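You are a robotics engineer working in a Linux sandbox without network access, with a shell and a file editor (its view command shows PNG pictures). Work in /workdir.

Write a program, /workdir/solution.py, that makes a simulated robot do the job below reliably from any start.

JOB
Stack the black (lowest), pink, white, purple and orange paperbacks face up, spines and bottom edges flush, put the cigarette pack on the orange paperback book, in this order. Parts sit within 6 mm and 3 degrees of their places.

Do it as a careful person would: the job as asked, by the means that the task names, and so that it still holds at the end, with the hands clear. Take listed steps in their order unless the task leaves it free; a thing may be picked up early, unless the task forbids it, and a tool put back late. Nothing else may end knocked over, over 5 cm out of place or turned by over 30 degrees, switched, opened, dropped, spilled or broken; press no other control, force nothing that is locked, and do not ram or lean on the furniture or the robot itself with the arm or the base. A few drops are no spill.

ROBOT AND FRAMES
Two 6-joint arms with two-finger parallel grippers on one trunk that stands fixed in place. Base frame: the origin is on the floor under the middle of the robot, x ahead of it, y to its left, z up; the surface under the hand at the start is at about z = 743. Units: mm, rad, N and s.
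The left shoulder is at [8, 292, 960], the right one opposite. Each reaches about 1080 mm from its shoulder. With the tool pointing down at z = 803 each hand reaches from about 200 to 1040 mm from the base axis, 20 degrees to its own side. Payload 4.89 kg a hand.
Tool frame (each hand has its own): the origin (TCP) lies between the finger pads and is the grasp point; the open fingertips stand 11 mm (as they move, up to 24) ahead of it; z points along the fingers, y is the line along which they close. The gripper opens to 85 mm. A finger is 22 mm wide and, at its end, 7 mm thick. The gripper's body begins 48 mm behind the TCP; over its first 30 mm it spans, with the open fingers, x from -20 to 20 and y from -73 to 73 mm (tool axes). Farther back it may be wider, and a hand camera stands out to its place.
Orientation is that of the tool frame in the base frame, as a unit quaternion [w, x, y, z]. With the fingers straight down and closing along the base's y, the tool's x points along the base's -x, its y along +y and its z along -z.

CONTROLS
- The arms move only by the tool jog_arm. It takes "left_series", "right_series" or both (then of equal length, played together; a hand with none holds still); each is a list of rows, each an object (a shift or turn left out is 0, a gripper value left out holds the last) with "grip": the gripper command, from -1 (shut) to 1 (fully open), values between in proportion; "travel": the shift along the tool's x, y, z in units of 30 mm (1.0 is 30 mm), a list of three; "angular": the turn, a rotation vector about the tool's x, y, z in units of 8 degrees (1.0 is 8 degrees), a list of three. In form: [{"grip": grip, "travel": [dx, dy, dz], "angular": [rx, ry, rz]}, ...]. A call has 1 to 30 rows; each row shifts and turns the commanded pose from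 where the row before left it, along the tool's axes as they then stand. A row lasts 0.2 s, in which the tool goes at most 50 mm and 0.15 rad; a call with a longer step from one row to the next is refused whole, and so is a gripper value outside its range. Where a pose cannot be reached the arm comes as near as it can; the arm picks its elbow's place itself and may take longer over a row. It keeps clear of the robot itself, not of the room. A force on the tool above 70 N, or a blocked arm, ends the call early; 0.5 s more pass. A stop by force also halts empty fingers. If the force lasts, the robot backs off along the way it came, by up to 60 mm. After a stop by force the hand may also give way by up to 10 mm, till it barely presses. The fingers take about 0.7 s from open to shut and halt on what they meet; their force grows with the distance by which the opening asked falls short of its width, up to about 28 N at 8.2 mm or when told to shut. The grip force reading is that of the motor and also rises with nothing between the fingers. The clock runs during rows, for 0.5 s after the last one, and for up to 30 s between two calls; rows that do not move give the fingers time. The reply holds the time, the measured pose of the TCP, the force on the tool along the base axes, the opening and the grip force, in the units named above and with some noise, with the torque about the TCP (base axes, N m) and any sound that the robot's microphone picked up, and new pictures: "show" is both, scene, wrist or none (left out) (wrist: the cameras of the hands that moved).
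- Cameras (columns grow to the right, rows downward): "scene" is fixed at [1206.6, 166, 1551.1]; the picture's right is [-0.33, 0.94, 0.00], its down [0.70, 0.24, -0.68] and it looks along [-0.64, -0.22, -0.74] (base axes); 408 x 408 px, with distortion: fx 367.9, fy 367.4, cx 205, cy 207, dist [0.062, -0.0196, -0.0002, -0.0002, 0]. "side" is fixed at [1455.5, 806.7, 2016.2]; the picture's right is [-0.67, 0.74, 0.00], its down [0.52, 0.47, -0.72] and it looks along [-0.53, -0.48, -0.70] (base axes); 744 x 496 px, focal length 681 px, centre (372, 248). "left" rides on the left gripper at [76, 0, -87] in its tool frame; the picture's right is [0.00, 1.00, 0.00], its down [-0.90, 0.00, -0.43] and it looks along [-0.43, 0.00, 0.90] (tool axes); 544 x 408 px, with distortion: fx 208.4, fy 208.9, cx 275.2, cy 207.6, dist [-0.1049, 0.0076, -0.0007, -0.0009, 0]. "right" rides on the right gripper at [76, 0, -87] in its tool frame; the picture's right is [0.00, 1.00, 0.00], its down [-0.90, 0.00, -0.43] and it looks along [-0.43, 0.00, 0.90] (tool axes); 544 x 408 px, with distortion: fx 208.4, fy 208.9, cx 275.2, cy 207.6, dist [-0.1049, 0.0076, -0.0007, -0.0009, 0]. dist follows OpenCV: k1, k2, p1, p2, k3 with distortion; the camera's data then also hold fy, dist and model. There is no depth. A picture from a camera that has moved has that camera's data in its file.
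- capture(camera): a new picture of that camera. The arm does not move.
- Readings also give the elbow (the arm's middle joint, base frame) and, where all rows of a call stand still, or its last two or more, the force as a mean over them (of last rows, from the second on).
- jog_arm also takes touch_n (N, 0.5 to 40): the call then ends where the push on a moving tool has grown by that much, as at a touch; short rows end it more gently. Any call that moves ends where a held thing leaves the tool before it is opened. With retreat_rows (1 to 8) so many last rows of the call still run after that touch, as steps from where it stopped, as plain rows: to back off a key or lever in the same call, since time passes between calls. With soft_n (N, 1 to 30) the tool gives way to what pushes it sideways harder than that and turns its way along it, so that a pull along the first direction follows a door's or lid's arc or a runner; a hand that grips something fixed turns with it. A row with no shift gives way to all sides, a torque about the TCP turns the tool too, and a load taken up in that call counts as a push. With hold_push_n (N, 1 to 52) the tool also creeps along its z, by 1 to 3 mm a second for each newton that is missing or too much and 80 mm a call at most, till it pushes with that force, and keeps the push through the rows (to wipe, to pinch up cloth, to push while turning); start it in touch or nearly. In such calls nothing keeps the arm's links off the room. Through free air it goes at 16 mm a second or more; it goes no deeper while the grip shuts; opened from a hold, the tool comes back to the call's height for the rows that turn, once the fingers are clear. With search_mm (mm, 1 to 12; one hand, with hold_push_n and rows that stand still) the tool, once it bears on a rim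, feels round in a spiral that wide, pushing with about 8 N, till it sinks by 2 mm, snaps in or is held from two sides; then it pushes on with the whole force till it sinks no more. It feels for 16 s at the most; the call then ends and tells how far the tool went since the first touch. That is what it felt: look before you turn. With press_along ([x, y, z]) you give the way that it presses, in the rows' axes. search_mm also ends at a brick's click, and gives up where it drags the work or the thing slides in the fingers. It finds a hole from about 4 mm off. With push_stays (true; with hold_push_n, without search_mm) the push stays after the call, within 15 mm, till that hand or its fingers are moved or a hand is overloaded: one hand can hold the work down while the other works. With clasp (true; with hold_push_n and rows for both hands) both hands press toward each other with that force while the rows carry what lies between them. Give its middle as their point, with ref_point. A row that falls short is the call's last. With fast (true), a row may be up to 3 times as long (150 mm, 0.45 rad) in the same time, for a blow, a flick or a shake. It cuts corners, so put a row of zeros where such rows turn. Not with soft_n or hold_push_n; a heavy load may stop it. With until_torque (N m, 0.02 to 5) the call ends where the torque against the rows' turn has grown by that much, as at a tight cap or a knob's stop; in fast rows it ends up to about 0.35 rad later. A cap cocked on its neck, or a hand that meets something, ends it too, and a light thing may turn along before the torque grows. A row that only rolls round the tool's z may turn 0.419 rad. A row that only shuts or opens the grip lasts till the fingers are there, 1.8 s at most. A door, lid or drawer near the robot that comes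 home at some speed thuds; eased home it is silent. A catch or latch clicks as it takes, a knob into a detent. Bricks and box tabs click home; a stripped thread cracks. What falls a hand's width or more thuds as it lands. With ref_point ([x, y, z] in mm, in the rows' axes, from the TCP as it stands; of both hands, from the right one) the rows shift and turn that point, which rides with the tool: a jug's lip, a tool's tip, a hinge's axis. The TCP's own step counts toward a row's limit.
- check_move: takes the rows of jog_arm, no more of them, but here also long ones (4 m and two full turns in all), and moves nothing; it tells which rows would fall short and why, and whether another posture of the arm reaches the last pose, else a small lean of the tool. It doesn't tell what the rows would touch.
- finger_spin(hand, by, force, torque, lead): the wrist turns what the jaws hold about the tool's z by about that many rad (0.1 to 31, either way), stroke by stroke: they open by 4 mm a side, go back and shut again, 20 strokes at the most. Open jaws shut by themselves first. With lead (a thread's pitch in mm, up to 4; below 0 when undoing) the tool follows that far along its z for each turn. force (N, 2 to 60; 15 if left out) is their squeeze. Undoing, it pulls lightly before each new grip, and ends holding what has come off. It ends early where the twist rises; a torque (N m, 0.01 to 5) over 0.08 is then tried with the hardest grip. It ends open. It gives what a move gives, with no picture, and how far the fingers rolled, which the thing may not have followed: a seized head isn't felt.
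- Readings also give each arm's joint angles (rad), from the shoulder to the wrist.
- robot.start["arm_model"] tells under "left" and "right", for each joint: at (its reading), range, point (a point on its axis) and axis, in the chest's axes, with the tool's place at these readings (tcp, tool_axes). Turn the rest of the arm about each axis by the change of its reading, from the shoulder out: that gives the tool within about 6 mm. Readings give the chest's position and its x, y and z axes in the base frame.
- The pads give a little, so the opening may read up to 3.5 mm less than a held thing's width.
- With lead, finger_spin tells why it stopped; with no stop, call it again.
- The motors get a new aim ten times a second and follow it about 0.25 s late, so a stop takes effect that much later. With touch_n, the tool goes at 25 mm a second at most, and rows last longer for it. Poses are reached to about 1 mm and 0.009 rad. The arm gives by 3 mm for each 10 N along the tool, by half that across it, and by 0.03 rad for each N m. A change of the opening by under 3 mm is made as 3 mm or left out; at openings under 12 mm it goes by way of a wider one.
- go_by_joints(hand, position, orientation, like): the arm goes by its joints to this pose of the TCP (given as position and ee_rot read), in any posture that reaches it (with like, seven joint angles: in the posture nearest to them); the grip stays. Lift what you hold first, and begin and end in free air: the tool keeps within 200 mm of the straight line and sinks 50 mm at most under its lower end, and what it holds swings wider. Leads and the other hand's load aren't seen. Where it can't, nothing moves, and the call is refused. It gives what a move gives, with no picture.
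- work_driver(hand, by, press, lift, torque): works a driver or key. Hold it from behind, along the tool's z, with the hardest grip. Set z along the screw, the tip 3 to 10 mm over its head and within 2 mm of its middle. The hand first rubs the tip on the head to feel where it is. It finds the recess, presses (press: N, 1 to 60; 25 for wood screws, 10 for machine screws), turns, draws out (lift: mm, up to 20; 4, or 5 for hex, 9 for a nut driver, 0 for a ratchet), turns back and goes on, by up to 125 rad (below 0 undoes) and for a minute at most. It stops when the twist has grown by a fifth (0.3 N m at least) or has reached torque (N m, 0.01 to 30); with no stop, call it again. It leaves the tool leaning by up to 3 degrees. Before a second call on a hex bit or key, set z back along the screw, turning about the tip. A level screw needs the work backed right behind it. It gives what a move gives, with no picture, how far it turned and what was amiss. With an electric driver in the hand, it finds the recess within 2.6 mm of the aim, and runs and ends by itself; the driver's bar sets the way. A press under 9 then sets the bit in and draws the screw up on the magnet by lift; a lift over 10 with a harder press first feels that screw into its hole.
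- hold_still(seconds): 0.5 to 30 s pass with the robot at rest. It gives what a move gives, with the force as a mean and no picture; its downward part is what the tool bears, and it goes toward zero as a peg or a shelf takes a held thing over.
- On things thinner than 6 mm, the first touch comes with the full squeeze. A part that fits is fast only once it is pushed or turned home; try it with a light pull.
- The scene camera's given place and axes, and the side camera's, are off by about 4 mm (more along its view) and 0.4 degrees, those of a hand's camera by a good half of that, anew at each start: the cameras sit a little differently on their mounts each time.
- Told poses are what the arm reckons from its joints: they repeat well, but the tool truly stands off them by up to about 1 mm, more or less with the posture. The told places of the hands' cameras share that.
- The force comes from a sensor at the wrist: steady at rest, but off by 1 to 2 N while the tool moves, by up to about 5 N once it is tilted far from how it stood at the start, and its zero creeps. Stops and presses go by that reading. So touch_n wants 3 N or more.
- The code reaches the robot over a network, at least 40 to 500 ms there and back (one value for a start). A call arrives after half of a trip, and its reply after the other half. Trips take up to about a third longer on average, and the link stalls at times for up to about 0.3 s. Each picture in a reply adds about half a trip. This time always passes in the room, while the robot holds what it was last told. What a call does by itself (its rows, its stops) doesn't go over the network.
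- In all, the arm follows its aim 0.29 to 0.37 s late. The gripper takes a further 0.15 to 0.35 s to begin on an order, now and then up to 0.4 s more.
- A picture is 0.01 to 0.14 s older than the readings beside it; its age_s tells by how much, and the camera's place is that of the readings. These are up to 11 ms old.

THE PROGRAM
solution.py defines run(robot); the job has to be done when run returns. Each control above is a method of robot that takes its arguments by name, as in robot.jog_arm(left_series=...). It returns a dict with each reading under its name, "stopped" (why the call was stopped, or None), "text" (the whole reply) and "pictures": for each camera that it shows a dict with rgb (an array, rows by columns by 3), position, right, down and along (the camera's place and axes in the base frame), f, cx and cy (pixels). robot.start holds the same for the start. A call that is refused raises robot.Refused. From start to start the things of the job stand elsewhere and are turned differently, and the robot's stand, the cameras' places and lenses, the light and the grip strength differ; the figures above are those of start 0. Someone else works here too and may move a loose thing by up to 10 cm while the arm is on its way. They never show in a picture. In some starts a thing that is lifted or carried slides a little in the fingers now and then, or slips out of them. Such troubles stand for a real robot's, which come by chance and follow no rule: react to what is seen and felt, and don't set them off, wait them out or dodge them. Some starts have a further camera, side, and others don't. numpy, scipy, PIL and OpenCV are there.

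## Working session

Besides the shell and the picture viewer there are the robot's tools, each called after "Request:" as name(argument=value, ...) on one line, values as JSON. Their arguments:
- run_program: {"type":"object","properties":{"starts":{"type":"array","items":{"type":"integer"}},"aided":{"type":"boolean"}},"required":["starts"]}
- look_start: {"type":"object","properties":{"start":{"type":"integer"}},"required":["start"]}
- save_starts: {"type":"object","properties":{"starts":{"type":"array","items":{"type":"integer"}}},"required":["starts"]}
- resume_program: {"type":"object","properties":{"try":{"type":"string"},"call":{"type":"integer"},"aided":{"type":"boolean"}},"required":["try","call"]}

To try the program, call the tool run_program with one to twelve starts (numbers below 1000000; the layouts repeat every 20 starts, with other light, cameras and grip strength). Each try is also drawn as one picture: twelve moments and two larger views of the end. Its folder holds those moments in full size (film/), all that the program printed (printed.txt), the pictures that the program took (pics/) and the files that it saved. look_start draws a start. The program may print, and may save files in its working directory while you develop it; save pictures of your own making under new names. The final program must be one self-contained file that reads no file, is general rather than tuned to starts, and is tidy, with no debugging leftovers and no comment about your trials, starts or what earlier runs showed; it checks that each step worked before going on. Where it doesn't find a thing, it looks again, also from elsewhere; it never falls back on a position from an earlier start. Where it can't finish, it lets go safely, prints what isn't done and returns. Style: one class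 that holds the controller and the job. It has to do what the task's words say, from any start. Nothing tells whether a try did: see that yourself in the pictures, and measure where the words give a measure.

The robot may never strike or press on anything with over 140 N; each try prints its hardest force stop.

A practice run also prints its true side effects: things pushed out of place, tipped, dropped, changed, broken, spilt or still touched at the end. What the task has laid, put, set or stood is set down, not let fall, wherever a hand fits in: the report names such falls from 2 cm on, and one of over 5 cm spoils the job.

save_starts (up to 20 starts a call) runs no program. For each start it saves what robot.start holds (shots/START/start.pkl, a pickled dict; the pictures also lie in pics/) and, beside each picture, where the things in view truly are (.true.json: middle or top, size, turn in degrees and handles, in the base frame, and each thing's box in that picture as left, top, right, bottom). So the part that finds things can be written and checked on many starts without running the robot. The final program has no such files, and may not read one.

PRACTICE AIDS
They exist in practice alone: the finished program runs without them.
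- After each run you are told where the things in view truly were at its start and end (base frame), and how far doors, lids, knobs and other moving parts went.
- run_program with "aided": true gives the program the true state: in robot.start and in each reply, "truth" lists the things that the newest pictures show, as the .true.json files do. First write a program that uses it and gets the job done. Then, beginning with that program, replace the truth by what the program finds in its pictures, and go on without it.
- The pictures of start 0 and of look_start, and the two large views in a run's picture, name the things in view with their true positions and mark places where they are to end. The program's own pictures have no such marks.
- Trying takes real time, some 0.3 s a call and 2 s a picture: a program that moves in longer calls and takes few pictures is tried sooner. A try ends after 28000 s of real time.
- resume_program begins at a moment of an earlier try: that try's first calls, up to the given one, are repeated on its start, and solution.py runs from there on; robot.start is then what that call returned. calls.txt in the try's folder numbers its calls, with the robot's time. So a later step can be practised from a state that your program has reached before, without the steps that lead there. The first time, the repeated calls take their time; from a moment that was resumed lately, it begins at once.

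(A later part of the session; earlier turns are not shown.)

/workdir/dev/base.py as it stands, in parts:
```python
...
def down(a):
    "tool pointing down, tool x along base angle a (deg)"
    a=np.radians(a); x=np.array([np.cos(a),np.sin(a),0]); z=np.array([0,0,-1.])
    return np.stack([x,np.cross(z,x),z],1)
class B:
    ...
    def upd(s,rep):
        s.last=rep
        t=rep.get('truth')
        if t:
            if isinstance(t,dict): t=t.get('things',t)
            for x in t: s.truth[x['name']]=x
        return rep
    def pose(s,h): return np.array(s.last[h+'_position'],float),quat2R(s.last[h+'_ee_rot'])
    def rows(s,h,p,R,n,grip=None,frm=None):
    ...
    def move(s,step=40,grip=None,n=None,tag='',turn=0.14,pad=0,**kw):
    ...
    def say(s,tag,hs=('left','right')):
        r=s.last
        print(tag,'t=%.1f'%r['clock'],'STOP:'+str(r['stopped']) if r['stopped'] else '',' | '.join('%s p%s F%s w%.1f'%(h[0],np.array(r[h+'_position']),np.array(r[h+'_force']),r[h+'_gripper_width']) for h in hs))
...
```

Request:
run_program(starts=[4], aided=true)

```text
start 4: the program ran to its end; ended at 51 s after 25 calls; force stops 0; side effects: none; picture: runs/003_start4/film.png
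truly, at the start (base frame, mm): black paperback book middle [595.0, -384.0, 755.0], turned 88.0 degrees; pale pink paperback book middle [550.0, -283.0, 745.0], turned 138.0 degrees; white paperback book middle [410.0, -159.0, 746.0], turned 157.0 degrees; purple paperback book middle [618.0, 16.0, 748.0], turned -5.0 degrees; orange paperback book middle [603.0, 295.0, 747.0], turned 72.0 degrees; cigarette pack middle [851.0, 2.0, 753.0], turned -158.0 degrees; cover of the black paperback book middle [595.0, -385.0, 771.0], turned to -0.0 degrees (shut 0.0, open 180.0); front half of the black paperback book middle [595.0, -385.0, 765.0], turned to -0.0 degrees (shut 0.0, open 180.0); cover of the pale pink paperback book middle [550.0, -283.0, 751.0], turned to -0.0 degrees (shut 0.0, open 180.0); front half of the pale pink paperback book middle [550.0, -283.0, 749.0], turned to -0.0 degrees (shut 0.0, open 180.0); cover of the purple paperback book middle [618.0, 16.0, 762.0], turned to -0.0 degrees (shut 0.0, open 180.0); front half of the purple paperback book middle [618.0, 16.0, 757.0], turned to -0.0 degrees (shut 0.0, open 180.0); cover of the orange paperback book middle [603.0, 295.0, 758.0], turned to -0.0 degrees (shut 0.0, open 180.0); front half of the orange paperback book middle [603.0, 295.0, 754.0], turned to -0.0 degrees (shut 0.0, open 180.0); cover of the white paperback book middle [410.0, -159.0, 754.0], turned to -0.0 degrees (shut 0.0, open 180.0); front half of the white paperback book middle [410.0, -159.0, 751.0], turned to -0.0 degrees (shut 0.0, open 180.0)
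truly, at the end (base frame, mm): black paperback book middle [595.0, -384.0, 755.0], turned 88.0 degrees; pale pink paperback book middle [550.0, -283.0, 745.0], turned 138.0 degrees; white paperback book middle [410.0, -159.0, 746.0], turned 157.0 degrees; purple paperback book middle [678.0, 46.0, 748.0], turned 35.0 degrees; orange paperback book middle [603.0, 295.0, 747.0], turned 72.0 degrees; cigarette pack middle [851.0, 2.0, 753.0], turned -158.0 degrees; cover of the purple paperback book middle [678.0, 46.0, 762.0], turned to -0.0 degrees (shut 0.0, open 180.0); front half of the purple paperback book middle [678.0, 46.0, 757.0], turned to -0.0 degrees (shut 0.0, open 180.0); cigarette pack lid middle [867.0, -36.0, 756.0], turned to -0.0 degrees (shut 0.0, open 150.0); cover of the orange paperback book middle [603.0, 295.0, 758.0], turned to -0.0 degrees (shut 0.0, open 180.0); front half of the orange paperback book middle [603.0, 295.0, 754.0], turned to -0.0 degrees (shut 0.0, open 180.0); cover of the pale pink paperback book middle [550.0, -283.0, 751.0], turned to -0.0 degrees (shut 0.0, open 180.0); front half of the pale pink paperback book middle [550.0, -283.0, 749.0], turned to -0.0 degrees (shut 0.0, open 180.0); cover of the yellow paperback book middle [752.0, 462.0, 775.0], turned to -0.0 degrees (shut 0.0, open 180.0); front half of the yellow paperback book middle [752.0, 462.0, 772.0], turned to -0.0 degrees (shut 0.0, open 180.0); yellow paperback book middle [752.0, 462.0, 765.0], turned 86.0 degrees
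truly, parts that move: cover of the black paperback book turns from 0 (shut) to 180 (open) degrees: -0 at the start, -0 to -0 on the way, -0 at the end; front half of the black paperback book turns from 0 (shut) to 180 (open) degrees: -0 at the start, -0 to -0 on the way, -0 at the end; cover of the pale pink paperback book turns from 0 (shut) to 180 (open) degrees: -0 at the start, -0 to -0 on the way, -0 at the end; front half of the pale pink paperback book turns from 0 (shut) to 180 (open) degrees: -0 at the start, -0 to -0 on the way, -0 at the end; cover of the purple paperback book turns from 0 (shut) to 180 (open) degrees: -0 at the start, -0 to 0.2 on the way, -0 at the end; front half of the purple paperback book turns from 0 (shut) to 180 (open) degrees: -0 at the start, -0 to 16 on the way, -0 at the end; cover of the orange paperback book turns from 0 (shut) to 180 (open) degrees: -0 at the start, -0 to -0 on the way, -0 at the end; front half of the orange paperback book turns from 0 (shut) to 180 (open) degrees: -0 at the start, -0 to -0 on the way, -0 at the end
ked; the commanded pose now lies on the row's line, as far along as the tool got l p[627.9 131.1 753.8] F[-0.3  0.2  1.3] w85.2
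up t=9.4  l p[627.9 132.2 760.1] F[ 0.5 -0.7  0.1] w85.2
touch t=12.9 STOP:stopped in row 14 (right hand): the force on the tool changed by as much as was asked; the commanded pose now lies on the row's line, as far along as the tool got r p[608.8 -98.9 754.1] F[-0.6 -0.1  0.6] w85.2
up t=14.2  r p[607.4 -99.8 759.7] F[-0.4 -0.1  0.2] w85.2
ready t=15.5  l p[628.2 132.1 755.9] F[ 0.  -0.1  0.5] w85.2 | r p[607.3 -99.6 755.6] F[-0.4  0.   0.1] w85.2
in 4 t=17.4  l p[626.8 124.1 755.8] F[ 0.1  0.3 -0.2] w85.2 | r p[608.4 -91.7 755.5] F[ 0.  -0.7  0.2] w85.2
in 2 t=18.9  l p[627.2 121.7 755.9] F[0.3 0.1 0. ] w85.2 | r p[608.1 -89.5 755.6] F[-0.1  0.2  0.5] w85.2
in 0 t=20.4  l p[627.  119.9 756.1] F[0.7 0.4 0.4] w85.2 | r p[608.7 -87.8 755.7] F[ 0.4 -0.8 -0.6] w85.2
in -1 t=21.9  l p[626.8 119.8 756.1] F[0.5 3.4 0.2] w85.2 | r p[609.  -87.4 755.8] F[ 0.4 -2.4  0.3] w85.2
in -2 t=23.4  l p[626.8 119.8 756.1] F[1.3 6.1 0.2] w85.2 | r p[608.9 -87.4 755.6] F[ 1.  -6.8  0.4] w85.2
in -3 t=24.9  l p[626.9 119.7 756.1] F[-0.5  9.9  0.7] w85.2 | r p[608.8 -87.5 755.6] F[  0.  -10.3   0.6] w85.2
lift t=27.2  l p[626.3 120.1 788.2] F[ 0.   9.6 -1.9] w85.2 | r p[608.3 -87.2 788.1] F[-0.2 -9.8 -1.7] w85.2
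([618.0, 16.0, 781.0], -5.0, 0)
still t=38.1  l p[626.4 120.1 788.2] F[ 0.   9.9 -1.8] w85.2 | r p[608.4 -87.2 788.1] F[-0.2 -9.4 -1.7] w85.2
carry t=40.4  l p[686.3 150.  788.7] F[-0.3  9.  -1.7] w85.2 | r p[668.3 -57.4 788.5] F[-0.1 -9.2 -1.3] w85.2
([678.0, 46.0, 781.0], -5.0, 0)
turn t=41.5  l p[668.3 149.5 789.2] F[-0.1  8.2 -1.5] w85.2 | r p[686.2 -57.8 788.8] F[-0.1 -8.3 -0.2] w85.2
turn t=42.6  l p[650.2 146.3 788.6] F[-2.2  8.9 -0.5] w85.2 | r p[704.1 -54.8 788.8] F[ 2.3 -9.3 -1.2] w85.2
turn t=43.8  l p[633.6 140.4 788.7] F[-2.3  7.  -1.3] w85.2 | r p[721.3 -48.5 788.7] F[ 3.1 -7.8  0.1] w85.2
turn t=44.9  l p[618.1 131.2 788.1] F[-4.7  7.9 -1.2] w85.2 | r p[737.4 -39.4 788.6] F[ 4.7 -7.6 -1.2] w85.2
([675.0, 44.0, 764.0], 35.0, 15) [678.  46. 748.] 125.0
down t=47.7  l p[617.5 131.5 757.4] F[-6.   8.8  5.9] w85.6 | r p[737.5 -39.1 756. ] F[ 4.2 -7.3  1. ] w85.2
([678.0, 46.0, 748.0], 35.0, 0)
open t=49.7  l p[612.2 139.3 756. ] F[ 0.9 -0.1 -0.1] w85.2 | r p[742.8 -47.  755. ] F[0.3 0.2 0.3] w85.2
up t=51.2  l p[611.2 139.6 899.9] F[ 0.4  0.1 -0.1] w85.2 | r p[742.5 -47.2 899.4] F[ 0.9 -0.1  0.2] w85.2
([678.0, 46.0, 748.0], 35.0, 0)
```

```bash
cd /workdir; cat >> dev/base.py <<'E'
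def U(a): return np.array([np.cos(np.radians(a)),np.sin(np.radians(a)),0])
def lean(a,t):
    "tool x outward along a, top leaning outward by t deg"
    return down(a)@Rot.from_rotvec([0,-np.radians(t),0]).as_matrix()
def hand(c,a,d,z,t):
    "inner tip edge at distance d from c, lowest tip edge at z"
    R=lean(a,t); e=np.array([*c[:2],0])+U(a)*d+[0,0,z+22*np.sin(np.radians(t))]
    return e-R@np.array([-11,0,11.]),R
def pair(c,a,d,z,t=0): return dict(left=hand(c,a,d,z,t),right=hand(c,a+180,d,z,t))
E
cat > dev/e2.py <<'E'
def run(robot):
    b=B(robot)
    K,P,O='black paperback book','pale pink paperback book','orange paperback book'
    def look(*ns):
        b.upd(robot.capture(camera='scene')); print('   ',[(n[:6],b.T(n)) for n in ns])
    print(lean(90,3))
    # range of clasp directions
    for c in ([450,0],[650,0],[650,-150],[800,0]):
        b.move(**pair(c,90,110,900),tag='centre')
        for d in (55,70,89,116):
            for sg in (1,-1):
                fr={h:b.cmd[h] for h in b.cmd}; a={'left_series':[],'right_series':[]}
                for k in range(0,26):
                    T=pair(c,90+sg*5*k,d,743,2)
                    for h in T:
                        a[h+'_series']+=b.rows(h,*T[h],1,frm=fr[h]); fr[h]=T[h]
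                r=robot.check_move(**a)
                print(c,d,sg,r['text'][:330].replace('\n',' / '))
    c,yaw,_=b.T(K)
    b.move(right=([c[0],c[1],900],down(yaw+90)),left=([500,250,950],down(180)),tag='over black')
    look(K,P); c,yaw,_=b.T(K); c=np.array(c)
    b.move(right=([c[0],c[1],800],down(yaw+90)),tag='low')
    b.move(right=([c[0],c[1],760],None),step=3,touch_n=3,tag='touch')
    z=b.cmd['right'][0][2]-4.5
    b.move(right=([c[0],c[1],z],None),pad=3,tag='press')
    for k in range(1,7):
        b.move(right=([c[0]+25*k,c[1]+10*k,z-0.7*k],None),step=10,pad=2,tag='drag'); look(K,P)
    p=b.cmd['right'][0]
    for k in range(1,4):
        b.move(right=(p,down(yaw+90+15*k)),n=5,pad=2,tag='twist %d'%(15*k)); print(b.last['right_wrist_torque']); look(K,P)
    b.move(right=([p[0],p[1],900],None),tag='up')
    c,yaw,_=b.T(O)
    b.move(left=([c[0],c[1],900],down(180)),right=([500,-350,950],down(180)),tag='over orange')
    look(O); c,yaw,_=b.T(O); c=np.array(c)
    b.move(left=([c[0],c[1],800],down(180)),tag='low')
    b.move(left=([c[0],c[1],760],None),step=3,touch_n=3,tag='touch')
    z=b.cmd['left'][0][2]-4.5
    b.move(left=([c[0],c[1],z],None),pad=3,tag='press')
    b.move(left=([c[0]+130,c[1]-10,z],None),step=10,pad=2,tag='drag'); look(O)
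    p=b.cmd['left'][0]
    for k in range(1,4):
        b.move(left=(p,down(180-15*k)),n=5,pad=2,tag='twist %d'%(-15*k)); print(b.last['left_wrist_torque']); look(O)
    for k in range(1,5):
        b.move(left=(p+[0,-30*k,0],None),step=10,pad=2,tag='seam'); look(O)
    p=b.cmd['left'][0]
    b.move(left=([p[0],p[1],900],None),tag='up')
    print('.\n'*1500)
E
cat dev/base.py dev/e2.py | sed "s/print('.\\\\n'\*1500)/pass/" > solution.py
```

```text
(no output)
```

Request:
run_program(starts=[4], aided=true)

```text
start 4: the program ran to its end; ended at 70 s after 82 calls; force stops 0; side effects: none; picture: runs/004_start4/film.png
truly, at the start (base frame, mm): black paperback book middle [595.0, -384.0, 755.0], turned 88.0 degrees; pale pink paperback book middle [550.0, -283.0, 745.0], turned 138.0 degrees; white paperback book middle [410.0, -159.0, 746.0], turned 157.0 degrees; purple paperback book middle [618.0, 16.0, 748.0], turned -5.0 degrees; orange paperback book middle [603.0, 295.0, 747.0], turned 72.0 degrees; cigarette pack middle [851.0, 2.0, 753.0], turned -158.0 degrees; cover of the black paperback book middle [595.0, -385.0, 771.0], turned to -0.0 degrees (shut 0.0, open 180.0); front half of the black paperback book middle [595.0, -385.0, 765.0], turned to -0.0 degrees (shut 0.0, open 180.0); cover of the pale pink paperback book middle [550.0, -283.0, 751.0], turned to -0.0 degrees (shut 0.0, open 180.0); front half of the pale pink paperback book middle [550.0, -283.0, 749.0], turned to -0.0 degrees (shut 0.0, open 180.0); cover of the purple paperback book middle [618.0, 16.0, 762.0], turned to -0.0 degrees (shut 0.0, open 180.0); front half of the purple paperback book middle [618.0, 16.0, 757.0], turned to -0.0 degrees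 (shut 0.0, open 180.0); cover of the orange paperback book middle [603.0, 295.0, 758.0], turned to -0.0 degrees (shut 0.0, open 180.0); front half of the orange paperback book middle [603.0, 295.0, 754.0], turned to -0.0 degrees (shut 0.0, open 180.0); cover of the white paperback book middle [410.0, -159.0, 754.0], turned to -0.0 degrees (shut 0.0, open 180.0); front half of the white paperback book middle [410.0, -159.0, 751.0], turned to -0.0 degrees (shut 0.0, open 180.0)
truly, at the end (base frame, mm): black paperback book middle [697.0, -348.0, 754.0], turned 87.0 degrees; pale pink paperback book middle [550.0, -283.0, 745.0], turned 138.0 degrees; white paperback book middle [410.0, -159.0, 746.0], turned 157.0 degrees; purple paperback book middle [618.0, 16.0, 748.0], turned -5.0 degrees; orange paperback book middle [733.0, 176.0, 747.0], turned 75.0 degrees; cigarette pack middle [851.0, 2.0, 753.0], turned -158.0 degrees; cover of the orange paperback book middle [733.0, 176.0, 758.0], turned to -0.0 degrees (shut 0.0, open 180.0); front half of the orange paperback book middle [733.0, 176.0, 754.0], turned to -0.0 degrees (shut 0.0, open 180.0); cover of the pale pink paperback book middle [550.0, -283.0, 751.0], turned to -0.0 degrees (shut 0.0, open 180.0); front half of the pale pink paperback book middle [550.0, -283.0, 749.0], turned to -0.0 degrees (shut 0.0, open 180.0); cover of the purple paperback book middle [618.0, 16.0, 762.0], turned to -0.0 degrees (shut 0.0, open 180.0); front half of the purple paperback book middle [618.0, 16.0, 757.0], turned to -0.0 degrees (shut 0.0, open 180.0); cover of the black paperback book middle [698.0, -348.0, 769.0], turned to -0.0 degrees (shut 0.0, open 180.0); front half of the black paperback book middle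 [698.0, -348.0, 764.0], turned to -0.0 degrees (shut 0.0, open 180.0); cigarette pack lid middle [867.0, -36.0, 756.0], turned to -0.0 degrees (shut 0.0, open 150.0); cover of the white paperback book middle [410.0, -159.0, 754.0], turned to -0.0 degrees (shut 0.0, open 180.0)
truly, parts that move: cover of the black paperback book turns from 0 (shut) to 180 (open) degrees: -0 at the start, -0 to -0 on the way, -0 at the end; front half of the black paperback book turns from 0 (shut) to 180 (open) degrees: -0 at the start, -0 to -0 on the way, -0 at the end; cover of the pale pink paperback book turns from 0 (shut) to 180 (open) degrees: -0 at the start, -0 to -0 on the way, -0 at the end; front half of the pale pink paperback book turns from 0 (shut) to 180 (open) degrees: -0 at the start, -0 to -0 on the way, -0 at the end; cover of the purple paperback book turns from 0 (shut) to 180 (open) degrees: -0 at the start, -0 to -0 on the way, -0 at the end; front half of the purple paperback book turns from 0 (shut) to 180 (open) degrees: -0 at the start, -0 to -0 on the way, -0 at the end; cover of the orange paperback book turns from 0 (shut) to 180 (open) degrees: -0 at the start, -0 to -0 on the way, -0 at the end; front half of the orange paperback book turns from 0 (shut) to 180 (open) degrees: -0 at the start, -0 to -0 on the way, -0 at the end
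50.0, -283.0, 745.0], 138.0, 0))]
drag t=32.0  r p[ 718.7 -335.   778.5] F[-2.9 -1.7  6.9] w86.4
    [('black ', ([679.0, -352.0, 754.0], 85.0, 2)), ('pale p', ([550.0, -283.0, 745.0], 138.0, 0))]
drag t=33.8  r p[ 743.6 -324.8  778.1] F[-2.1 -1.8  7.9] w86.4
    [('black ', ([700.0, -343.0, 754.0], 85.0, 2)), ('pale p', ([550.0, -283.0, 745.0], 138.0, 0))]
twist 15 t=36.1  r p[ 744.9 -323.6  778. ] F[0.3 0.5 7.2] w86.4
[0.06, 0.05, -0.15]
    [('black ', ([700.0, -343.0, 754.0], 85.0, 3)), ('pale p', ([550.0, -283.0, 745.0], 138.0, 0))]
twist 30 t=38.3  r p[ 745.1 -322.8  778. ] F[1.8 1.8 5.3] w86.8
[0.23, 0.13, -0.13]
    [('black ', ([699.0, -345.0, 754.0], 86.0, 3)), ('pale p', ([550.0, -283.0, 745.0], 138.0, 0))]
twist 45 t=40.5  r p[ 744.7 -322.4  778. ] F[2.1 2.2 6.6] w86.4
[0.24, 0.26, -0.1]
    [('black ', ([697.0, -347.0, 754.0], 87.0, 2)), ('pale p', ([550.0, -283.0, 745.0], 138.0, 0))]
up t=42.1  r p[ 743.6 -324.   900.5] F[-0.3  0.9 -0.4] w85.2
over orange t=44.4  l p[602.2 294.5 900. ] F[ 0.  -0.3  0.3] w85.2 | r p[ 499.  -349.3  949.6] F[-0.6  0.6  0.2] w85.2
    [('orange', ([603.0, 295.0, 747.0], 72.0, 0))]
low t=45.8  l p[602.3 294.7 800.6] F[ 0.6 -0.2  0.8] w85.2
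touch t=49.0 STOP:stopped in row 13 (left hand): the force on the tool changed by as much as was asked; the commanded pose now lies on the row's line, as far along as the tool got l p[601.9 294.6 769.4] F[ 0.7 -0.4  1.6] w85.2
press t=50.5  l p[602.9 294.4 769.4] F[-3.6  0.3 10.9] w85.6
drag t=54.5  l p[733.6 286.  768.7] F[-3.9  1.1  9.5] w86.4
    [('orange', ([730.0, 290.0, 747.0], 76.0, 0))]
twist -15 t=56.7  l p[734.9 284.9 768.7] F[-0.4 -0.4  8.4] w86.4
[0.0, 0.0, 0.19]
    [('orange', ([730.0, 290.0, 747.0], 76.0, 0))]
twist -30 t=58.9  l p[734.6 285.2 768.5] F[ 1.6 -1.3  7.7] w86.8
[0.01, 0.06, 0.16]
    [('orange', ([730.0, 290.0, 747.0], 76.0, 0))]
twist -45 t=61.1  l p[734.8 284.8 768.5] F[-0.1 -1.1  6.7] w86.8
[0.02, -0.02, 0.17]
    [('orange', ([730.0, 290.0, 747.0], 76.0, 0))]
seam t=63.0  l p[734.3 256.  768.7] F[-0.7  3.4  8.8] w86.4
    [('orange', ([732.0, 264.0, 747.0], 75.0, 0))]
seam t=64.8  l p[734.3 226.1 768.8] F[-0.4  4.  10.1] w86.0
    [('orange', ([732.0, 235.0, 747.0], 75.0, 0))]
seam t=66.6  l p[734.6 195.6 768.8] F[0.3 3.7 8.4] w86.0
    [('orange', ([733.0, 205.0, 747.0], 75.0, 0))]
seam t=68.5  l p[734.4 166.  768.9] F[0.8 3.1 9. ] w86.0
    [('orange', ([733.0, 176.0, 747.0], 75.0, 0))]
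up t=70.2  l p[733.  164.4 900.7] F[ 0.5 -0.3  0.1] w85.2
```

```bash
cd /workdir; head -64 runs/004_start4/printed.txt | cut -c1-210 | sed 's/the commanded pose now.*got//'
```

```text
[[ 0.   1.  -0. ]
 [ 1.  -0.  -0.1]
 [-0.1  0.  -1. ]]
centre t=3.3  l p[449.8 121.  911.5] F[ 0.8  0.3 -0.3] w85.2 | r p[ 450.1 -120.5  910.3] F[ 0.5 -0.2 -0.4] w85.2
[450, 0] 55 1 left hand would fall short: row 19, 20 (row 19: the arm would meet the other arm; short by 5.0 mm and 0.07 rad; another posture of the arm reaches the last pose) / right hand would fall short: row
[450, 0] 55 -1 left hand would fall short: row 19, 20, 26 (row 19: the arm would meet the other arm; short by 5.0 mm and 0.07 rad; another posture of the arm reaches the last pose) / right hand would fall short
[450, 0] 70 1 left hand would fall short: row 21 (row 21: the arm would meet the other arm; short by 4.0 mm and 0.052 rad; another posture of the arm reaches the last pose) / right hand would fall short: row 21
[450, 0] 70 -1 left hand would fall short: row 21, 26 (row 21: the arm would meet the other arm; short by 4.0 mm and 0.052 rad; no clear posture reaches the last pose from here; it does with the tool turned by 
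[450, 0] 89 1 right hand would fall short: row 26 (row 26: joint 6 at its end (1 is at the shoulder); short by 7.0 mm and 0.105 rad; no clear posture reaches the last pose from here; it does with the tool turne
[450, 0] 89 -1 left hand would fall short: row 26 (row 26: joint 6 at its end (1 is at the shoulder); short by 7.0 mm and 0.105 rad; no clear posture reaches the last pose from here; it does with the tool turne
[450, 0] 116 1 right hand would fall short: row 26 (row 26: joint 6 at its end (1 is at the shoulder); short by 10.0 mm and 0.122 rad; no clear posture reaches the last pose from here; it does with the tool tur
[450, 0] 116 -1 left hand would fall short: row 26 (row 26: joint 6 at its end (1 is at the shoulder); short by 10.0 mm and 0.122 rad; no clear posture reaches the last pose from here; it does with the tool tur
centre t=5.8  l p[650.3 120.8 911.3] F[0.2 0.1 0. ] w85.2 | r p[ 650.5 -120.7  910.6] F[-1.   0.3  0.3] w85.2
[650, 0] 55 1 left hand would fall short: row 18 (row 18: the arm would meet the other arm; short by 5.0 mm and 0.07 rad; another posture of the arm reaches the last pose) / right hand would fall short: row 18,
[650, 0] 55 -1 left hand would fall short: row 18, 24, 25, 26 (row 18: the arm would meet the other arm; short by 5.0 mm and 0.07 rad; another posture of the arm reaches the last pose) / right hand would fall s
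[650, 0] 70 1 right hand would fall short: row 24, 25, 26 (row 24: joint 6 at its end (1 is at the shoulder); short by 5.0 mm and 0.087 rad; no clear posture reaches the last pose from here; it does with the to
[650, 0] 70 -1 left hand would fall short: row 24, 25, 26 (row 24: joint 6 at its end (1 is at the shoulder); short by 5.0 mm and 0.087 rad; no clear posture reaches the last pose from here; it does with the to
[650, 0] 89 1 right hand would fall short: row 24, 25, 26 (row 24: joint 6 at its end (1 is at the shoulder); short by 8.0 mm and 0.087 rad; no clear posture reaches the last pose from here; it does with the to
[650, 0] 89 -1 left hand would fall short: row 24, 25, 26 (row 24: joint 6 at its end (1 is at the shoulder); short by 8.0 mm and 0.087 rad; no clear posture reaches the last pose from here; it does with the to
[650, 0] 116 1 right hand would fall short: row 24, 25, 26 (row 24: joint 6 at its end (1 is at the shoulder); short by 10.0 mm and 0.105 rad; no clear posture reaches the last pose from here; it does with the 
[650, 0] 116 -1 left hand would fall short: row 24, 25, 26 (row 24: joint 6 at its end (1 is at the shoulder); short by 10.0 mm and 0.105 rad; no clear posture reaches the last pose from here; it does with the 
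centre t=9.1  l p[650.6 -28.  911.4] F[ 0.2 -0.2 -0.2] w85.2 | r p[ 650.3 -270.4  911. ] F[-0.6 -0.1  0.5] w85.2
[650, -150] 55 1 left hand would fall short: row 15, 16 (row 15: the arm would meet the other arm; short by 4.0 mm and 0.07 rad; another posture of the arm reaches the last pose) / right hand would fall short: 
[650, -150] 55 -1 left hand would fall short: row 20, 26 (row 20: the arm would meet the other arm; short by 4.0 mm and 0.052 rad; no clear posture reaches the last pose from here) / right hand would fall short
[650, -150] 70 1 left hand would fall short: row 17 (row 17: the arm would meet the other arm; short by 4.0 mm and 0.052 rad; another posture of the arm reaches the last pose) / right hand would fall short: row
[650, -150] 70 -1 left hand would fall short: row 21, 22, 26 (row 21: the arm would meet the other arm; short by 4.0 mm and 0.052 rad; no clear posture reaches the last pose from here) / right hand would fall s
[650, -150] 89 1 right hand would fall short: row 22, 23, 24, 25, 26 (row 22: joint 6 at its end (1 is at the shoulder); short by 10.0 mm and 0.122 rad; no clear posture reaches the last pose from here; it does
[650, -150] 89 -1 left hand would fall short: row 26 (row 26: joint 6 at its end (1 is at the shoulder); short by 8.0 mm and 0.105 rad; no clear posture reaches the last pose from here)
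[650, -150] 116 1 right hand would fall short: row 21, 22, 23, 24, 25, 26 (row 21: joint 6 at its end (1 is at the shoulder); short by 4.0 mm and 0.052 rad; no clear posture reaches the last pose from here; it 
[650, -150] 116 -1 left hand would fall short: row 21, 22, 23, 24, 25, 26 (row 21: joint 3 at its end (1 is at the shoulder); short by 12.0 mm and 0.087 rad; no clear posture reaches the last pose from here)
centre t=12.8  l p[800.  120.7 911. ] F[0.3 0.4 0.7] w85.2 | r p[ 800.2 -121.7  911.3] F[-0.2 -0.3 -0.1] w85.2
[800, 0] 55 1 left hand would fall short: row 17 (row 17: the arm would meet the other arm; short by 3.0 mm and 0.052 rad; another posture of the arm reaches the last pose) / right hand would fall short: row 17
[800, 0] 55 -1 left hand would fall short: row 17, 23, 24, 25, 26 (row 17: the arm would meet the other arm; short by 3.0 mm and 0.052 rad; no clear posture reaches the last pose from here; it does with the too
[800, 0] 70 1 left hand would fall short: row 19 (row 19: the arm would meet the other arm; short by 5.0 mm and 0.07 rad; another posture of the arm reaches the last pose) / right hand would fall short: row 19,
[800, 0] 70 -1 left hand would fall short: row 19, 20, 21, 22, 23, 24, 25, 26 (row 19: the arm would meet the other arm; short by 5.0 mm and 0.07 rad; no clear posture reaches the last pose from here; it does w
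[800, 0] 89 1 left hand would fall short: row 23, 24, 25 (row 23: the arm would meet the other arm; short by 8.0 mm and 0.087 rad; another posture of the arm reaches the last pose) / right hand would fall short
[800, 0] 89 -1 left hand would fall short: row 16, 17, 18, 19, 20, 21, 22, 23, 24, 25, 26 (row 16: joint 3 at its end (1 is at the shoulder); short by 4.0 mm and 0.035 rad; no clear posture reaches the last pos
[800, 0] 116 1 right hand would fall short: row 14, 15, 16, 17, 18, 19, 20, 21, 22, 23, 24, 25, 26 (row 14: joint 3 at its end (1 is at the shoulder); short by 11.0 mm and 0.07 rad; no clear posture reaches the
[800, 0] 116 -1 left hand would fall short: row 14, 15, 16, 17, 18, 19, 20, 21, 22, 23, 24, 25, 26 (row 14: joint 3 at its end (1 is at the shoulder); short by 11.0 mm and 0.07 rad; no clear posture reaches the
over black t=17.8  l p[499.3 249.5 949.5] F[0.5 0.  0.1] w85.2 | r p[ 595.3 -383.7  900. ] F[-0.6  0.   0.1] w85.2
    [('black ', ([595.0, -384.0, 755.0], 88.0, 3)), ('pale p', ([550.0, -283.0, 745.0], 138.0, 0))]
low t=19.2  r p[ 595.2 -383.4  800.4] F[-0.4 -0.1  0.8] w85.2
touch t=21.4 STOP:stopped in row 8 (right hand): the force on the tool changed by as much as was asked;  r p[ 595.3 -383.5  784. ] F[0.
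press t=22.9  r p[ 595.5 -383.6  782.6] F[0.2 1.6 7.9] w85.6
drag t=24.6  r p[ 619.3 -374.3  780.4] F[-2.1 -0.9  5.5] w86.4
    [('black ', ([599.0, -384.0, 755.0], 88.0, 3)), ('pale p', ([550.0, -283.0, 745.0], 138.0, 0))]
drag t=26.4  r p[ 644.1 -364.4  780. ] F[-2.2 -1.5  5.3] w86.4
    [('black ', ([619.0, -376.0, 755.0], 87.0, 3)), ('pale p', ([550.0, -283.0, 745.0], 138.0, 0))]
drag t=28.3  r p[ 668.9 -354.5  779.3] F[-1.6 -1.   4.9] w86.4
    [('black ', ([638.0, -368.0, 755.0], 86.0, 3)), ('pale p', ([550.0, -283.0, 745.0], 138.0, 0))]
drag t=30.1  r p[ 693.9 -344.4  779.1] F[-1.9 -1.8  5.8] w86.4
    [('black ', ([659.0, -360.0, 754.0], 86.0, 3)), ('pale p', ([550.0, -283.0, 745.0], 138.0, 0))]
drag t=32.0  r p[ 718.7 -335.   778.5] F[-2.9 -1.7  6.9] w86.4
    [('black ', ([679.0, -352.0, 754.0], 85.0, 2)), ('pale p', ([550.0, -283.0, 745.0], 138.0, 0))]
drag t=33.8  r p[ 743.6 -324.8  778.1] F[-2.1 -1.8  7.9] w86.4
    [('black ', ([700.0, -343.0, 754.0], 85.0, 2)), ('pale p', ([550.0, -283.0, 745.0], 138.0, 0))]
twist 15 t=36.1  r p[ 744.9 -323.6  778. ] F[0.3 0.5 7.2] w86.4
[0.06, 0.05, -0.15]
    [('black ', ([700.0, -343.0, 754.0], 85.0, 3)), ('pale p', ([550.0, -283.0, 745.0], 138.0, 0))]
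twist 30 t=38.3  r p[ 745.1 -322.8  778. ] F[1.8 1.8 5.3] w86.8
[0.23, 0.13, -0.13]
    [('black ', ([699.0, -345.0, 754.0], 86.0, 3)), ('pale p', ([550.0, -283.0, 745.0], 138.0, 0))]
twist 45 t=40.5  r p[ 744.7 -322.4  778. ] F[2.1 2.2 6.6] w86.4
[0.24, 0.26, -0.1]
```

```bash
cd /workdir; cat > dev/e3.py <<'E'
SZ={'black':(140,232,20),'pale pink':(140,219,8.6),'white':(142,218,12),'purple':(120,186,20),'orange':(111,178,16)}
def run(robot):
    b=B(robot)
    def look(n):
        b.upd(robot.capture(camera='left'));b.upd(robot.capture(camera='right')); c,y,t=b.T(n+' paperback book'); print('   ',n,c,y,t); return np.array(c),y
    def sync():
        for h in b.cmd: b.cmd[h]=b.pose(h)
    c,yaw,_=b.T('black paperback book')
    b.move(right=([c[0],c[1],900],down(yaw+90)),tag='over black')
    c,yaw=look('black')
    b.move(right=([c[0],c[1],800],down(yaw+90)),tag='low')
    b.move(right=([c[0],c[1],760],None),step=3,touch_n=3,tag='touch')
    p=b.cmd['right'][0]
    b.move(right=(p,None),n=8,hold_push_n=20,tag='press'); print(b.last['text'][:200]); 
    for k in range(1,4):
        b.move(right=(p+np.array([65,10,0])*k,None),step=10,hold_push_n=20,tag='drag'); look('black')
    sync(); b.move(right=(b.cmd['right'][0]+[0,0,130],None),tag='up'); sync()
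    def carry(n,g,goal,gy,zg,F=22,t=2.5):
        W,L,T=SZ[n]; half=W/2 if g%180==0 else L/2
        c,yaw,_=b.T(n+' paperback book')
        a=(yaw+g+90)%360-90
        b.move(**pair(c,a,half+10,900,t),tag='HOVER '+n)
        c,yaw=look(n); a=(yaw+g+90)%360-90; sync()
        b.move(**pair(c,a,half+7,760,t),tag='low')
        b.move(**pair(c,a,half+7,741,t),step=3,touch_n=3,tag='touch'); sync()
        b.move(**pair(c,a,half+7,741.5,t),pad=2,tag='press')
        print('   tip', [round(b.pose(h)[0][2]-pair(c,a,half,0,t)[h][0][2],1) for h in b.cmd])
        b.move(**pair(c,a,half+7,744,t),pad=2,tag='raise')
        d=half-F/6.6
        b.move(**pair(c,a,d,744,t),step=2,pad=3,tag='squeeze')
        print('   tip', [round(b.pose(h)[0][2]-pair(c,a,half,0,t)[h][0][2],1) for h in b.cmd],'gap',np.linalg.norm(b.pose('left')[0]-b.pose('right')[0])-2*half, b.last['left_wrist_torque'])
        zc=max(zg,765)+15
        b.move(**pair(c,a,d,zc,t),step=8,pad=3,tag='lift')
        a1=(gy+g+90)%360-90
        N=int(max(abs(a1-a)/4,np.linalg.norm((goal-c)[:2])/20))+1
        rows={'left_series':[],'right_series':[]}
        for k in range(1,N+1):
            s=k/N; P=pair(c+(goal-c)*s,a+(a1-a)*s,d,zc,t)
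            for h in P: rows[h+'_series']+=b.rows(h,*P[h],1); b.cmd[h]=P[h]
        b.upd(robot.jog_arm(**rows)); b.say('carry'); look(n)
        b.move(**pair(goal,a1,d,zg-1,t),step=3,touch_n=4,tag='down')
        b.upd(robot.hold_still(seconds=0.5)); b.say('still')
        z=np.mean([b.pose(h)[0][2]-pair(c,a,half,0,t)[h][0][2] for h in b.cmd]); print('   z',z)
        b.cmd=pair(goal,a1,d,z,t)
        b.move(**pair(goal,a1,half+1,z,t),step=2,pad=1,tag='relax')
        b.move(**pair(goal,a1,half+7,z+3,t),step=3,tag='open')
        b.move(**pair(goal,a1,half+10,900,t),tag='up'); sync()
        print('   goal',goal,gy); return look(n)
    S,sy=carry('black',0,np.array([770,-110,0.]),160,743)
    z=763
    for n,g in (('pale pink',-90),('white',-90),('purple',0)):
        W,L,T=SZ[n]
        carry(n,g,S+U(sy)*(W-140)/2+U(sy+90)*(L-232)/2,sy,z); z+=T
    robot.capture(camera='side')
E
cat dev/base.py dev/e3.py > solution.py
```

```text
(no output)
```

Request:
run_program(starts=[19], aided=true)

```text
start 19: the program crashed; ended at 15 s after 15 calls; force stops 0; side effects: book black cover is still touched; picture: runs/005_start19/film.png
truly, at the start (base frame, mm): black paperback book middle [583.0, -240.0, 755.0], turned 97.0 degrees; pale pink paperback book middle [523.0, -147.0, 745.0], turned 147.0 degrees; white paperback book middle [391.0, 2.0, 746.0], turned 163.0 degrees; purple paperback book middle [520.0, 234.0, 748.0], turned 102.0 degrees; orange paperback book middle [594.0, 443.0, 747.0], turned 71.0 degrees; cigarette pack middle [733.0, 100.0, 753.0], turned -39.0 degrees; cover of the purple paperback book middle [520.0, 234.0, 762.0], turned to -0.0 degrees (shut 0.0, open 180.0); front half of the purple paperback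 book middle [520.0, 234.0, 757.0], turned to -0.0 degrees (shut 0.0, open 180.0); cigarette pack lid middle [760.0, 132.0, 756.0], turned to -0.0 degrees (shut 0.0, open 150.0); cover of the black paperback book middle [584.0, -241.0, 771.0], turned to -0.0 degrees (shut 0.0, open 180.0); front half of the black paperback book middle [583.0, -241.0, 765.0], turned to -0.0 degrees (shut 0.0, open 180.0); cover of the orange paperback book middle [594.0, 443.0, 758.0], turned to -0.0 degrees (shut 0.0, open 180.0); front half of the orange paperback book middle [594.0, 443.0, 754.0], turned to -0.0 degrees (shut 0.0, open 180.0); cover of the pale pink paperback book middle [523.0, -147.0, 751.0], turned to -0.0 degrees (shut 0.0, open 180.0); front half of the pale pink paperback book middle [523.0, -147.0, 749.0], turned to -0.0 degrees (shut 0.0, open 180.0)
truly, at the end (base frame, mm): black paperback book middle [767.0, -213.0, 748.0], turned 96.0 degrees; pale pink paperback book middle [523.0, -148.0, 745.0], turned 147.0 degrees; white paperback book middle [391.0, 2.0, 746.0], turned 163.0 degrees; purple paperback book middle [520.0, 234.0, 748.0], turned 102.0 degrees; orange paperback book middle [594.0, 443.0, 747.0], turned 71.0 degrees; cigarette pack middle [733.0, 100.0, 753.0], turned -39.0 degrees; cover of the black paperback book middle [767.0, -213.0, 763.0], turned to -0.0 degrees (shut 0.0, open 180.0); front half of the black paperback book middle [767.0, -213.0, 758.0], turned to -0.0 degrees (shut 0.0, open 180.0); cover of the pale pink paperback book middle [523.0, -148.0, 751.0], turned to -0.0 degrees (shut 0.0, open 180.0); front half of the pale pink paperback book middle [523.0, -148.0, 749.0], turned to -0.0 degrees (shut 0.0, open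 180.0); cover of the purple paperback book middle [520.0, 234.0, 762.0], turned to -0.0 degrees (shut 0.0, open 180.0); front half of the purple paperback book middle [520.0, 234.0, 757.0], turned to -0.0 degrees (shut 0.0, open 180.0); cigarette pack lid middle [760.0, 132.0, 756.0], turned to -0.0 degrees (shut 0.0, open 150.0); cover of the orange paperback book middle [594.0, 443.0, 758.0], turned to -0.0 degrees (shut 0.0, open 180.0); front half of the orange paperback book middle [594.0, 443.0, 754.0], turned to -0.0 degrees (shut 0.0, open 180.0); cover of the white paperback book middle [391.0, 2.0, 754.0], turned to -0.0 degrees (shut 0.0, open 180.0)
truly, parts that move: cover of the purple paperback book turns from 0 (shut) to 180 (open) degrees: -0 at the start, -0 to -0 on the way, -0 at the end; front half of the purple paperback book turns from 0 (shut) to 180 (open) degrees: -0 at the start, -0 to -0 on the way, -0 at the end; cigarette pack lid turns from 0 (shut) to 150 (open) degrees: -0 at the start, -0 to -0 on the way, -0 at the end; cover of the black paperback book turns from 0 (shut) to 180 (open) degrees: -0 at the start, -0 to -0 on the way, -0 at the end; front half of the black paperback book turns from 0 (shut) to 180 (open) degrees: -0 at the start, -0 to -0 on the way, -0 at the end; cover of the orange paperback book turns from 0 (shut) to 180 (open) degrees: -0 at the start, -0 to -0 on the way, -0 at the end; front half of the orange paperback book turns from 0 (shut) to 180 (open) degrees: -0 at the start, -0 to -0 on the way, -0 at the end; cover of the pale pink paperback book turns from 0 (shut) to 180 (open) degrees: -0 at the start, -0 to -0 on the way, -0 at the end
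over black t=1.9  r p[ 582.7 -239.4  900.1] F[-0.6 -0.2  0. ] w85.1
    black [583.0, -240.0, 755.0] 97.0 3
low t=3.4  r p[ 582.3 -240.   800.1] F[ 0.4 -0.2  0.4] w85.1
touch t=5.5 STOP:stopped in row 8 (right hand): the force on the tool changed by as much as was asked; the commanded pose now lies on the row's line, as far along as the tool got r p[ 582.6 -240.   784.2] F[-0.1  0.1  0.5] w85.1
press t=7.8  r p[ 583.6 -238.2  780.9] F[-2.9  2.3 18.3] w86.5
clock: 7.8
left_position: [647.5, 239.1, 1047.3]
left_ee_rot: [0.0, 0.0, 1.0, 0.0]
left_force: [0.2, 0.2, 0.0]
left_mean force: [0.28, 0.03, -0.18]
left_wrist_torque: [-0.04, 0.03, 0.0]
left_gripper_w
drag t=9.9  r p[ 646.5 -229.4  778.6] F[-8.1 -1.9 19.7] w86.8
    black [644.0, -234.0, 754.0] 96.0 2
drag t=12.1  r p[ 711.8 -219.3  777.1] F[-8.6 -1.4 18.2] w87.1
    black [707.0, -223.0, 753.0] 96.0 2
drag t=14.3  r p[ 777.  -209.1  772.5] F[-8.8 -1.  19.9] w88.1
    black [767.0, -213.0, 748.0] 96.0 0
Traceback (most recent call last):
  File "solution.py", line 76, in run
    sync(); b.move(right=(b.cmd['right'][0]+[0,0,130],None),tag='up'); sync()
    ~~~~^^
  File "solution.py", line 66, in sync
    for h in b.cmd: b.cmd[h]=b.pose(h)
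                             ~~~~~~^^^
  File "solution.py", line 20, in pose
    def pose(s,h): return np.array(s.last[h+'_position'],float),quat2R(s.last[h+'_ee_rot'])
                                   ~~~~~~^^^^^^^^^^^^^^^
KeyError: 'left_position'
```

```bash
cd /workdir; sed -i "s/        s.last=rep$/        if 'left_position' in rep: s.last=rep/" dev/base.py; sed -i "s/; print(b.last\['text'\]\[:200\]); //" dev/e3.py; cat dev/base.py dev/e3.py > solution.py
```

```text
(no output)
```

Request:
run_program(starts=[19], aided=true)

```text
start 19: the program ran to its end; ended at 121 s after 93 calls; force stops 0; side effects: none; picture: runs/006_start19/film.png
truly, at the start (base frame, mm): black paperback book middle [583.0, -240.0, 755.0], turned 97.0 degrees; pale pink paperback book middle [523.0, -147.0, 745.0], turned 147.0 degrees; white paperback book middle [391.0, 2.0, 746.0], turned 163.0 degrees; purple paperback book middle [520.0, 234.0, 748.0], turned 102.0 degrees; orange paperback book middle [594.0, 443.0, 747.0], turned 71.0 degrees; cigarette pack middle [733.0, 100.0, 753.0], turned -39.0 degrees; cover of the purple paperback book middle [520.0, 234.0, 762.0], turned to -0.0 degrees (shut 0.0, open 180.0); front half of the purple paperback book middle [520.0, 234.0, 757.0], turned to -0.0 degrees (shut 0.0, open 180.0); cigarette pack lid middle [760.0, 132.0, 756.0], turned to -0.0 degrees (shut 0.0, open 150.0); cover of the black paperback book middle [584.0, -241.0, 771.0], turned to -0.0 degrees (shut 0.0, open 180.0); front half of the black paperback book middle [583.0, -241.0, 765.0], turned to -0.0 degrees (shut 0.0, open 180.0); cover of the orange paperback book middle [594.0, 443.0, 758.0], turned to -0.0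 degrees (shut 0.0, open 180.0); front half of the orange paperback book middle [594.0, 443.0, 754.0], turned to -0.0 degrees (shut 0.0, open 180.0); cover of the pale pink paperback book middle [523.0, -147.0, 751.0], turned to -0.0 degrees (shut 0.0, open 180.0); front half of the pale pink paperback book middle [523.0, -147.0, 749.0], turned to -0.0 degrees (shut 0.0, open 180.0)
truly, at the end (base frame, mm): black paperback book middle [770.0, -111.0, 748.0], turned 160.0 degrees; pale pink paperback book middle [773.0, -105.0, 766.0], turned 160.0 degrees; white paperback book middle [820.0, -181.0, 776.0], turned 123.0 degrees; purple paperback book middle [788.0, -93.0, 788.0], turned 160.0 degrees; orange paperback book middle [594.0, 443.0, 747.0], turned 71.0 degrees; cigarette pack middle [734.0, 99.0, 753.0], turned -39.0 degrees; cover of the purple paperback book middle [787.0, -92.0, 802.0], turned to -0.0 degrees (shut 0.0, open 180.0); front half of the purple paperback book middle [787.0, -93.0, 797.0], turned to -0.0 degrees (shut 0.0, open 180.0); cover of the white paperback book middle [820.0, -181.0, 784.0], turned to -0.0 degrees (shut 0.0, open 180.0); front half of the white paperback book middle [820.0, -181.0, 781.0], turned to -0.0 degrees (shut 0.0, open 180.0); cover of the pale pink paperback book middle [773.0, -105.0, 772.0], turned to -0.0 degrees (shut 0.0, open 180.0); front half of the pale pink paperback book middle [773.0, -105.0, 770.0], turned to -0.0 degrees (shut 0.0, open 180.0); cover of the black paperback book middle [770.0, -111.0, 763.0], turned to -0.0 degrees (shut 0.0, open 180.0); front half of the black paperback book middle [770.0, -111.0, 758.0], turned to -0.0 degrees (shut 0.0, open 180.0); cigarette pack lid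 middle [760.0, 131.0, 756.0], turned to -0.0 degrees (shut 0.0, open 150.0)
truly, parts that move: cover of the purple paperback book turns from 0 (shut) to 180 (open) degrees: -0 at the start, -0 to -0 on the way, -0 at the end; front half of the purple paperback book turns from 0 (shut) to 180 (open) degrees: -0 at the start, -0 to -0 on the way, -0 at the end; cigarette pack lid turns from 0 (shut) to 150 (open) degrees: -0 at the start, -0 to -0 on the way, -0 at the end; cover of the black paperback book turns from 0 (shut) to 180 (open) degrees: -0 at the start, -0 to -0 on the way, -0 at the end; front half of the black paperback book turns from 0 (shut) to 180 (open) degrees: -0 at the start, -0 to 5.5 on the way, -0 at the end; cover of the orange paperback book turns from 0 (shut) to 180 (open) degrees: -0 at the start, -0 to -0 on the way, -0 at the end; front half of the orange paperback book turns from 0 (shut) to 180 (open) degrees: -0 at the start, -0 to -0 on the way, -0 at the end; cover of the pale pink paperback book turns from 0 (shut) to 180 (open) degrees: -0 at the start, -0 to -0 on the way, -0 at the end
relax t=91.3  l p[814.   13.5 786.6] F[ 0.5 -0.8  0.2] w85.1 | r p[ 730.5 -218.   785.7] F[-1.1  0.5  0.4] w85.1
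open t=92.6  l p[816.6  20.1 789.8] F[ 1.1 -0.3  0. ] w85.1 | r p[ 728.2 -223.8  788.6] F[-0.5  0.8  0.4] w85.1
up t=94.1  l p[816.9  22.1 911.9] F[ 0.2 -0.9  0.5] w85.1 | r p[ 726.8 -226.2  911.9] F[ 0.1  0.6 -0.8] w85.1
   goal [ 771.5 -104.1  748. ] 160.0
    white [772.0, -102.0, 776.0] 160.0 0
HOVER purple t=97.2  l p[502.8 314.2 912.6] F[ 0.8 -0.3 -0.2] w85.1 | r p[537.5 155.6 912.6] F[-0.9  0.6 -0.6] w85.1
    purple [520.0, 234.0, 748.0] 102.0 0
low t=98.8  l p[503.5 311.1 772.3] F[ 0.6 -0.2  0.6] w85.1 | r p[535.6 156.1 771.8] F[0.2 0.9 0. ] w85.1
touch t=101.1 STOP:stopped in row 7 (left hand): the force on the tool changed by as much as was asked; the commanded pose now lies on the row's line, as far along as the tool got l p[503.6 311.5 754.3] F[1.4 0.2 1.3] w85.1 | r p[536.2 156.3 754.7] F[-0.9  0.4  0.5] w85.1
press t=102.4  l p[503.9 310.8 754.3] F[1.1 1.5 3.5] w85.1 | r p[536.3 157.3 754.6] F[ 0.1 -1.2  3.1] w85.1
   tip [np.float64(742.8), np.float64(743.1)]
raise t=103.7  l p[502.9 310.6 755.4] F[1.6 0.2 0.5] w85.1 | r p[536.1 157.1 755.4] F[-0.2  0.3 -0.3] w85.1
squeeze t=106.2  l p[504.7 303.3 755.3] F[-1.3 13.5  0.9] w85.1 | r p[535.  164.1 755.7] F[  0.2 -11.3   2.8] w85.1
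   tip [np.float64(743.8), np.float64(744.2)] gap 22.460134774609855 [0.07, 0.17, -0.07]
lift t=108.9  l p[504.6 303.1 808.9] F[-1.9 10.9 -1.1] w85.1 | r p[534.9 163.8 808.2] F[  3.  -11.   -1.5] w85.1
carry t=114.0  l p[719.9 -69.  807.6] F[-9.4  4.7  0.2] w85.1 | r p[ 853.6 -119.9  812.1] F[10.6 -2.5  1.2] w85.1
    purple [787.0, -93.0, 793.0] 160.0 8
down t=115.6 STOP:stopped in row 4 (left hand): the force on the tool changed by as much as was asked; the commanded pose now lies on the row's line, as far along as the tool got l p[719.6 -69.8 802.6] F[0.5 0.2 0.5] w85.1 | r p[ 853.8 -119.7  808.6] F[-0.1  0.3  0. ] w85.1
still t=116.7  l p[719.7 -69.5 802.5] F[0.7 0.  0.1] w85.1 | r p[ 853.8 -119.8  808.7] F[0.3 0.4 0.2] w85.1
   z 794.1306563015809
relax t=118.2  l p[715.9 -67.9 802.9] F[ 1.3 -0.3  0.5] w85.1 | r p[ 857.3 -121.   808.4] F[ 0.2  0.6 -0.2] w85.1
open t=119.4  l p[710.1 -66.1 805.6] F[1.6 0.2 0.2] w85.1 | r p[ 863.4 -123.8  810.9] F[-0.2  0.1 -0.6] w85.1
up t=120.7  l p[708.6 -65.7 908.2] F[ 0.7  0.2 -0.2] w85.1 | r p[ 865.1 -124.6  914.4] F[ 0.3  0.9 -0.7] w85.1
   goal [787.3 -92.8 748. ] 160.0
    purple [788.0, -93.0, 788.0] 160.0 5
```

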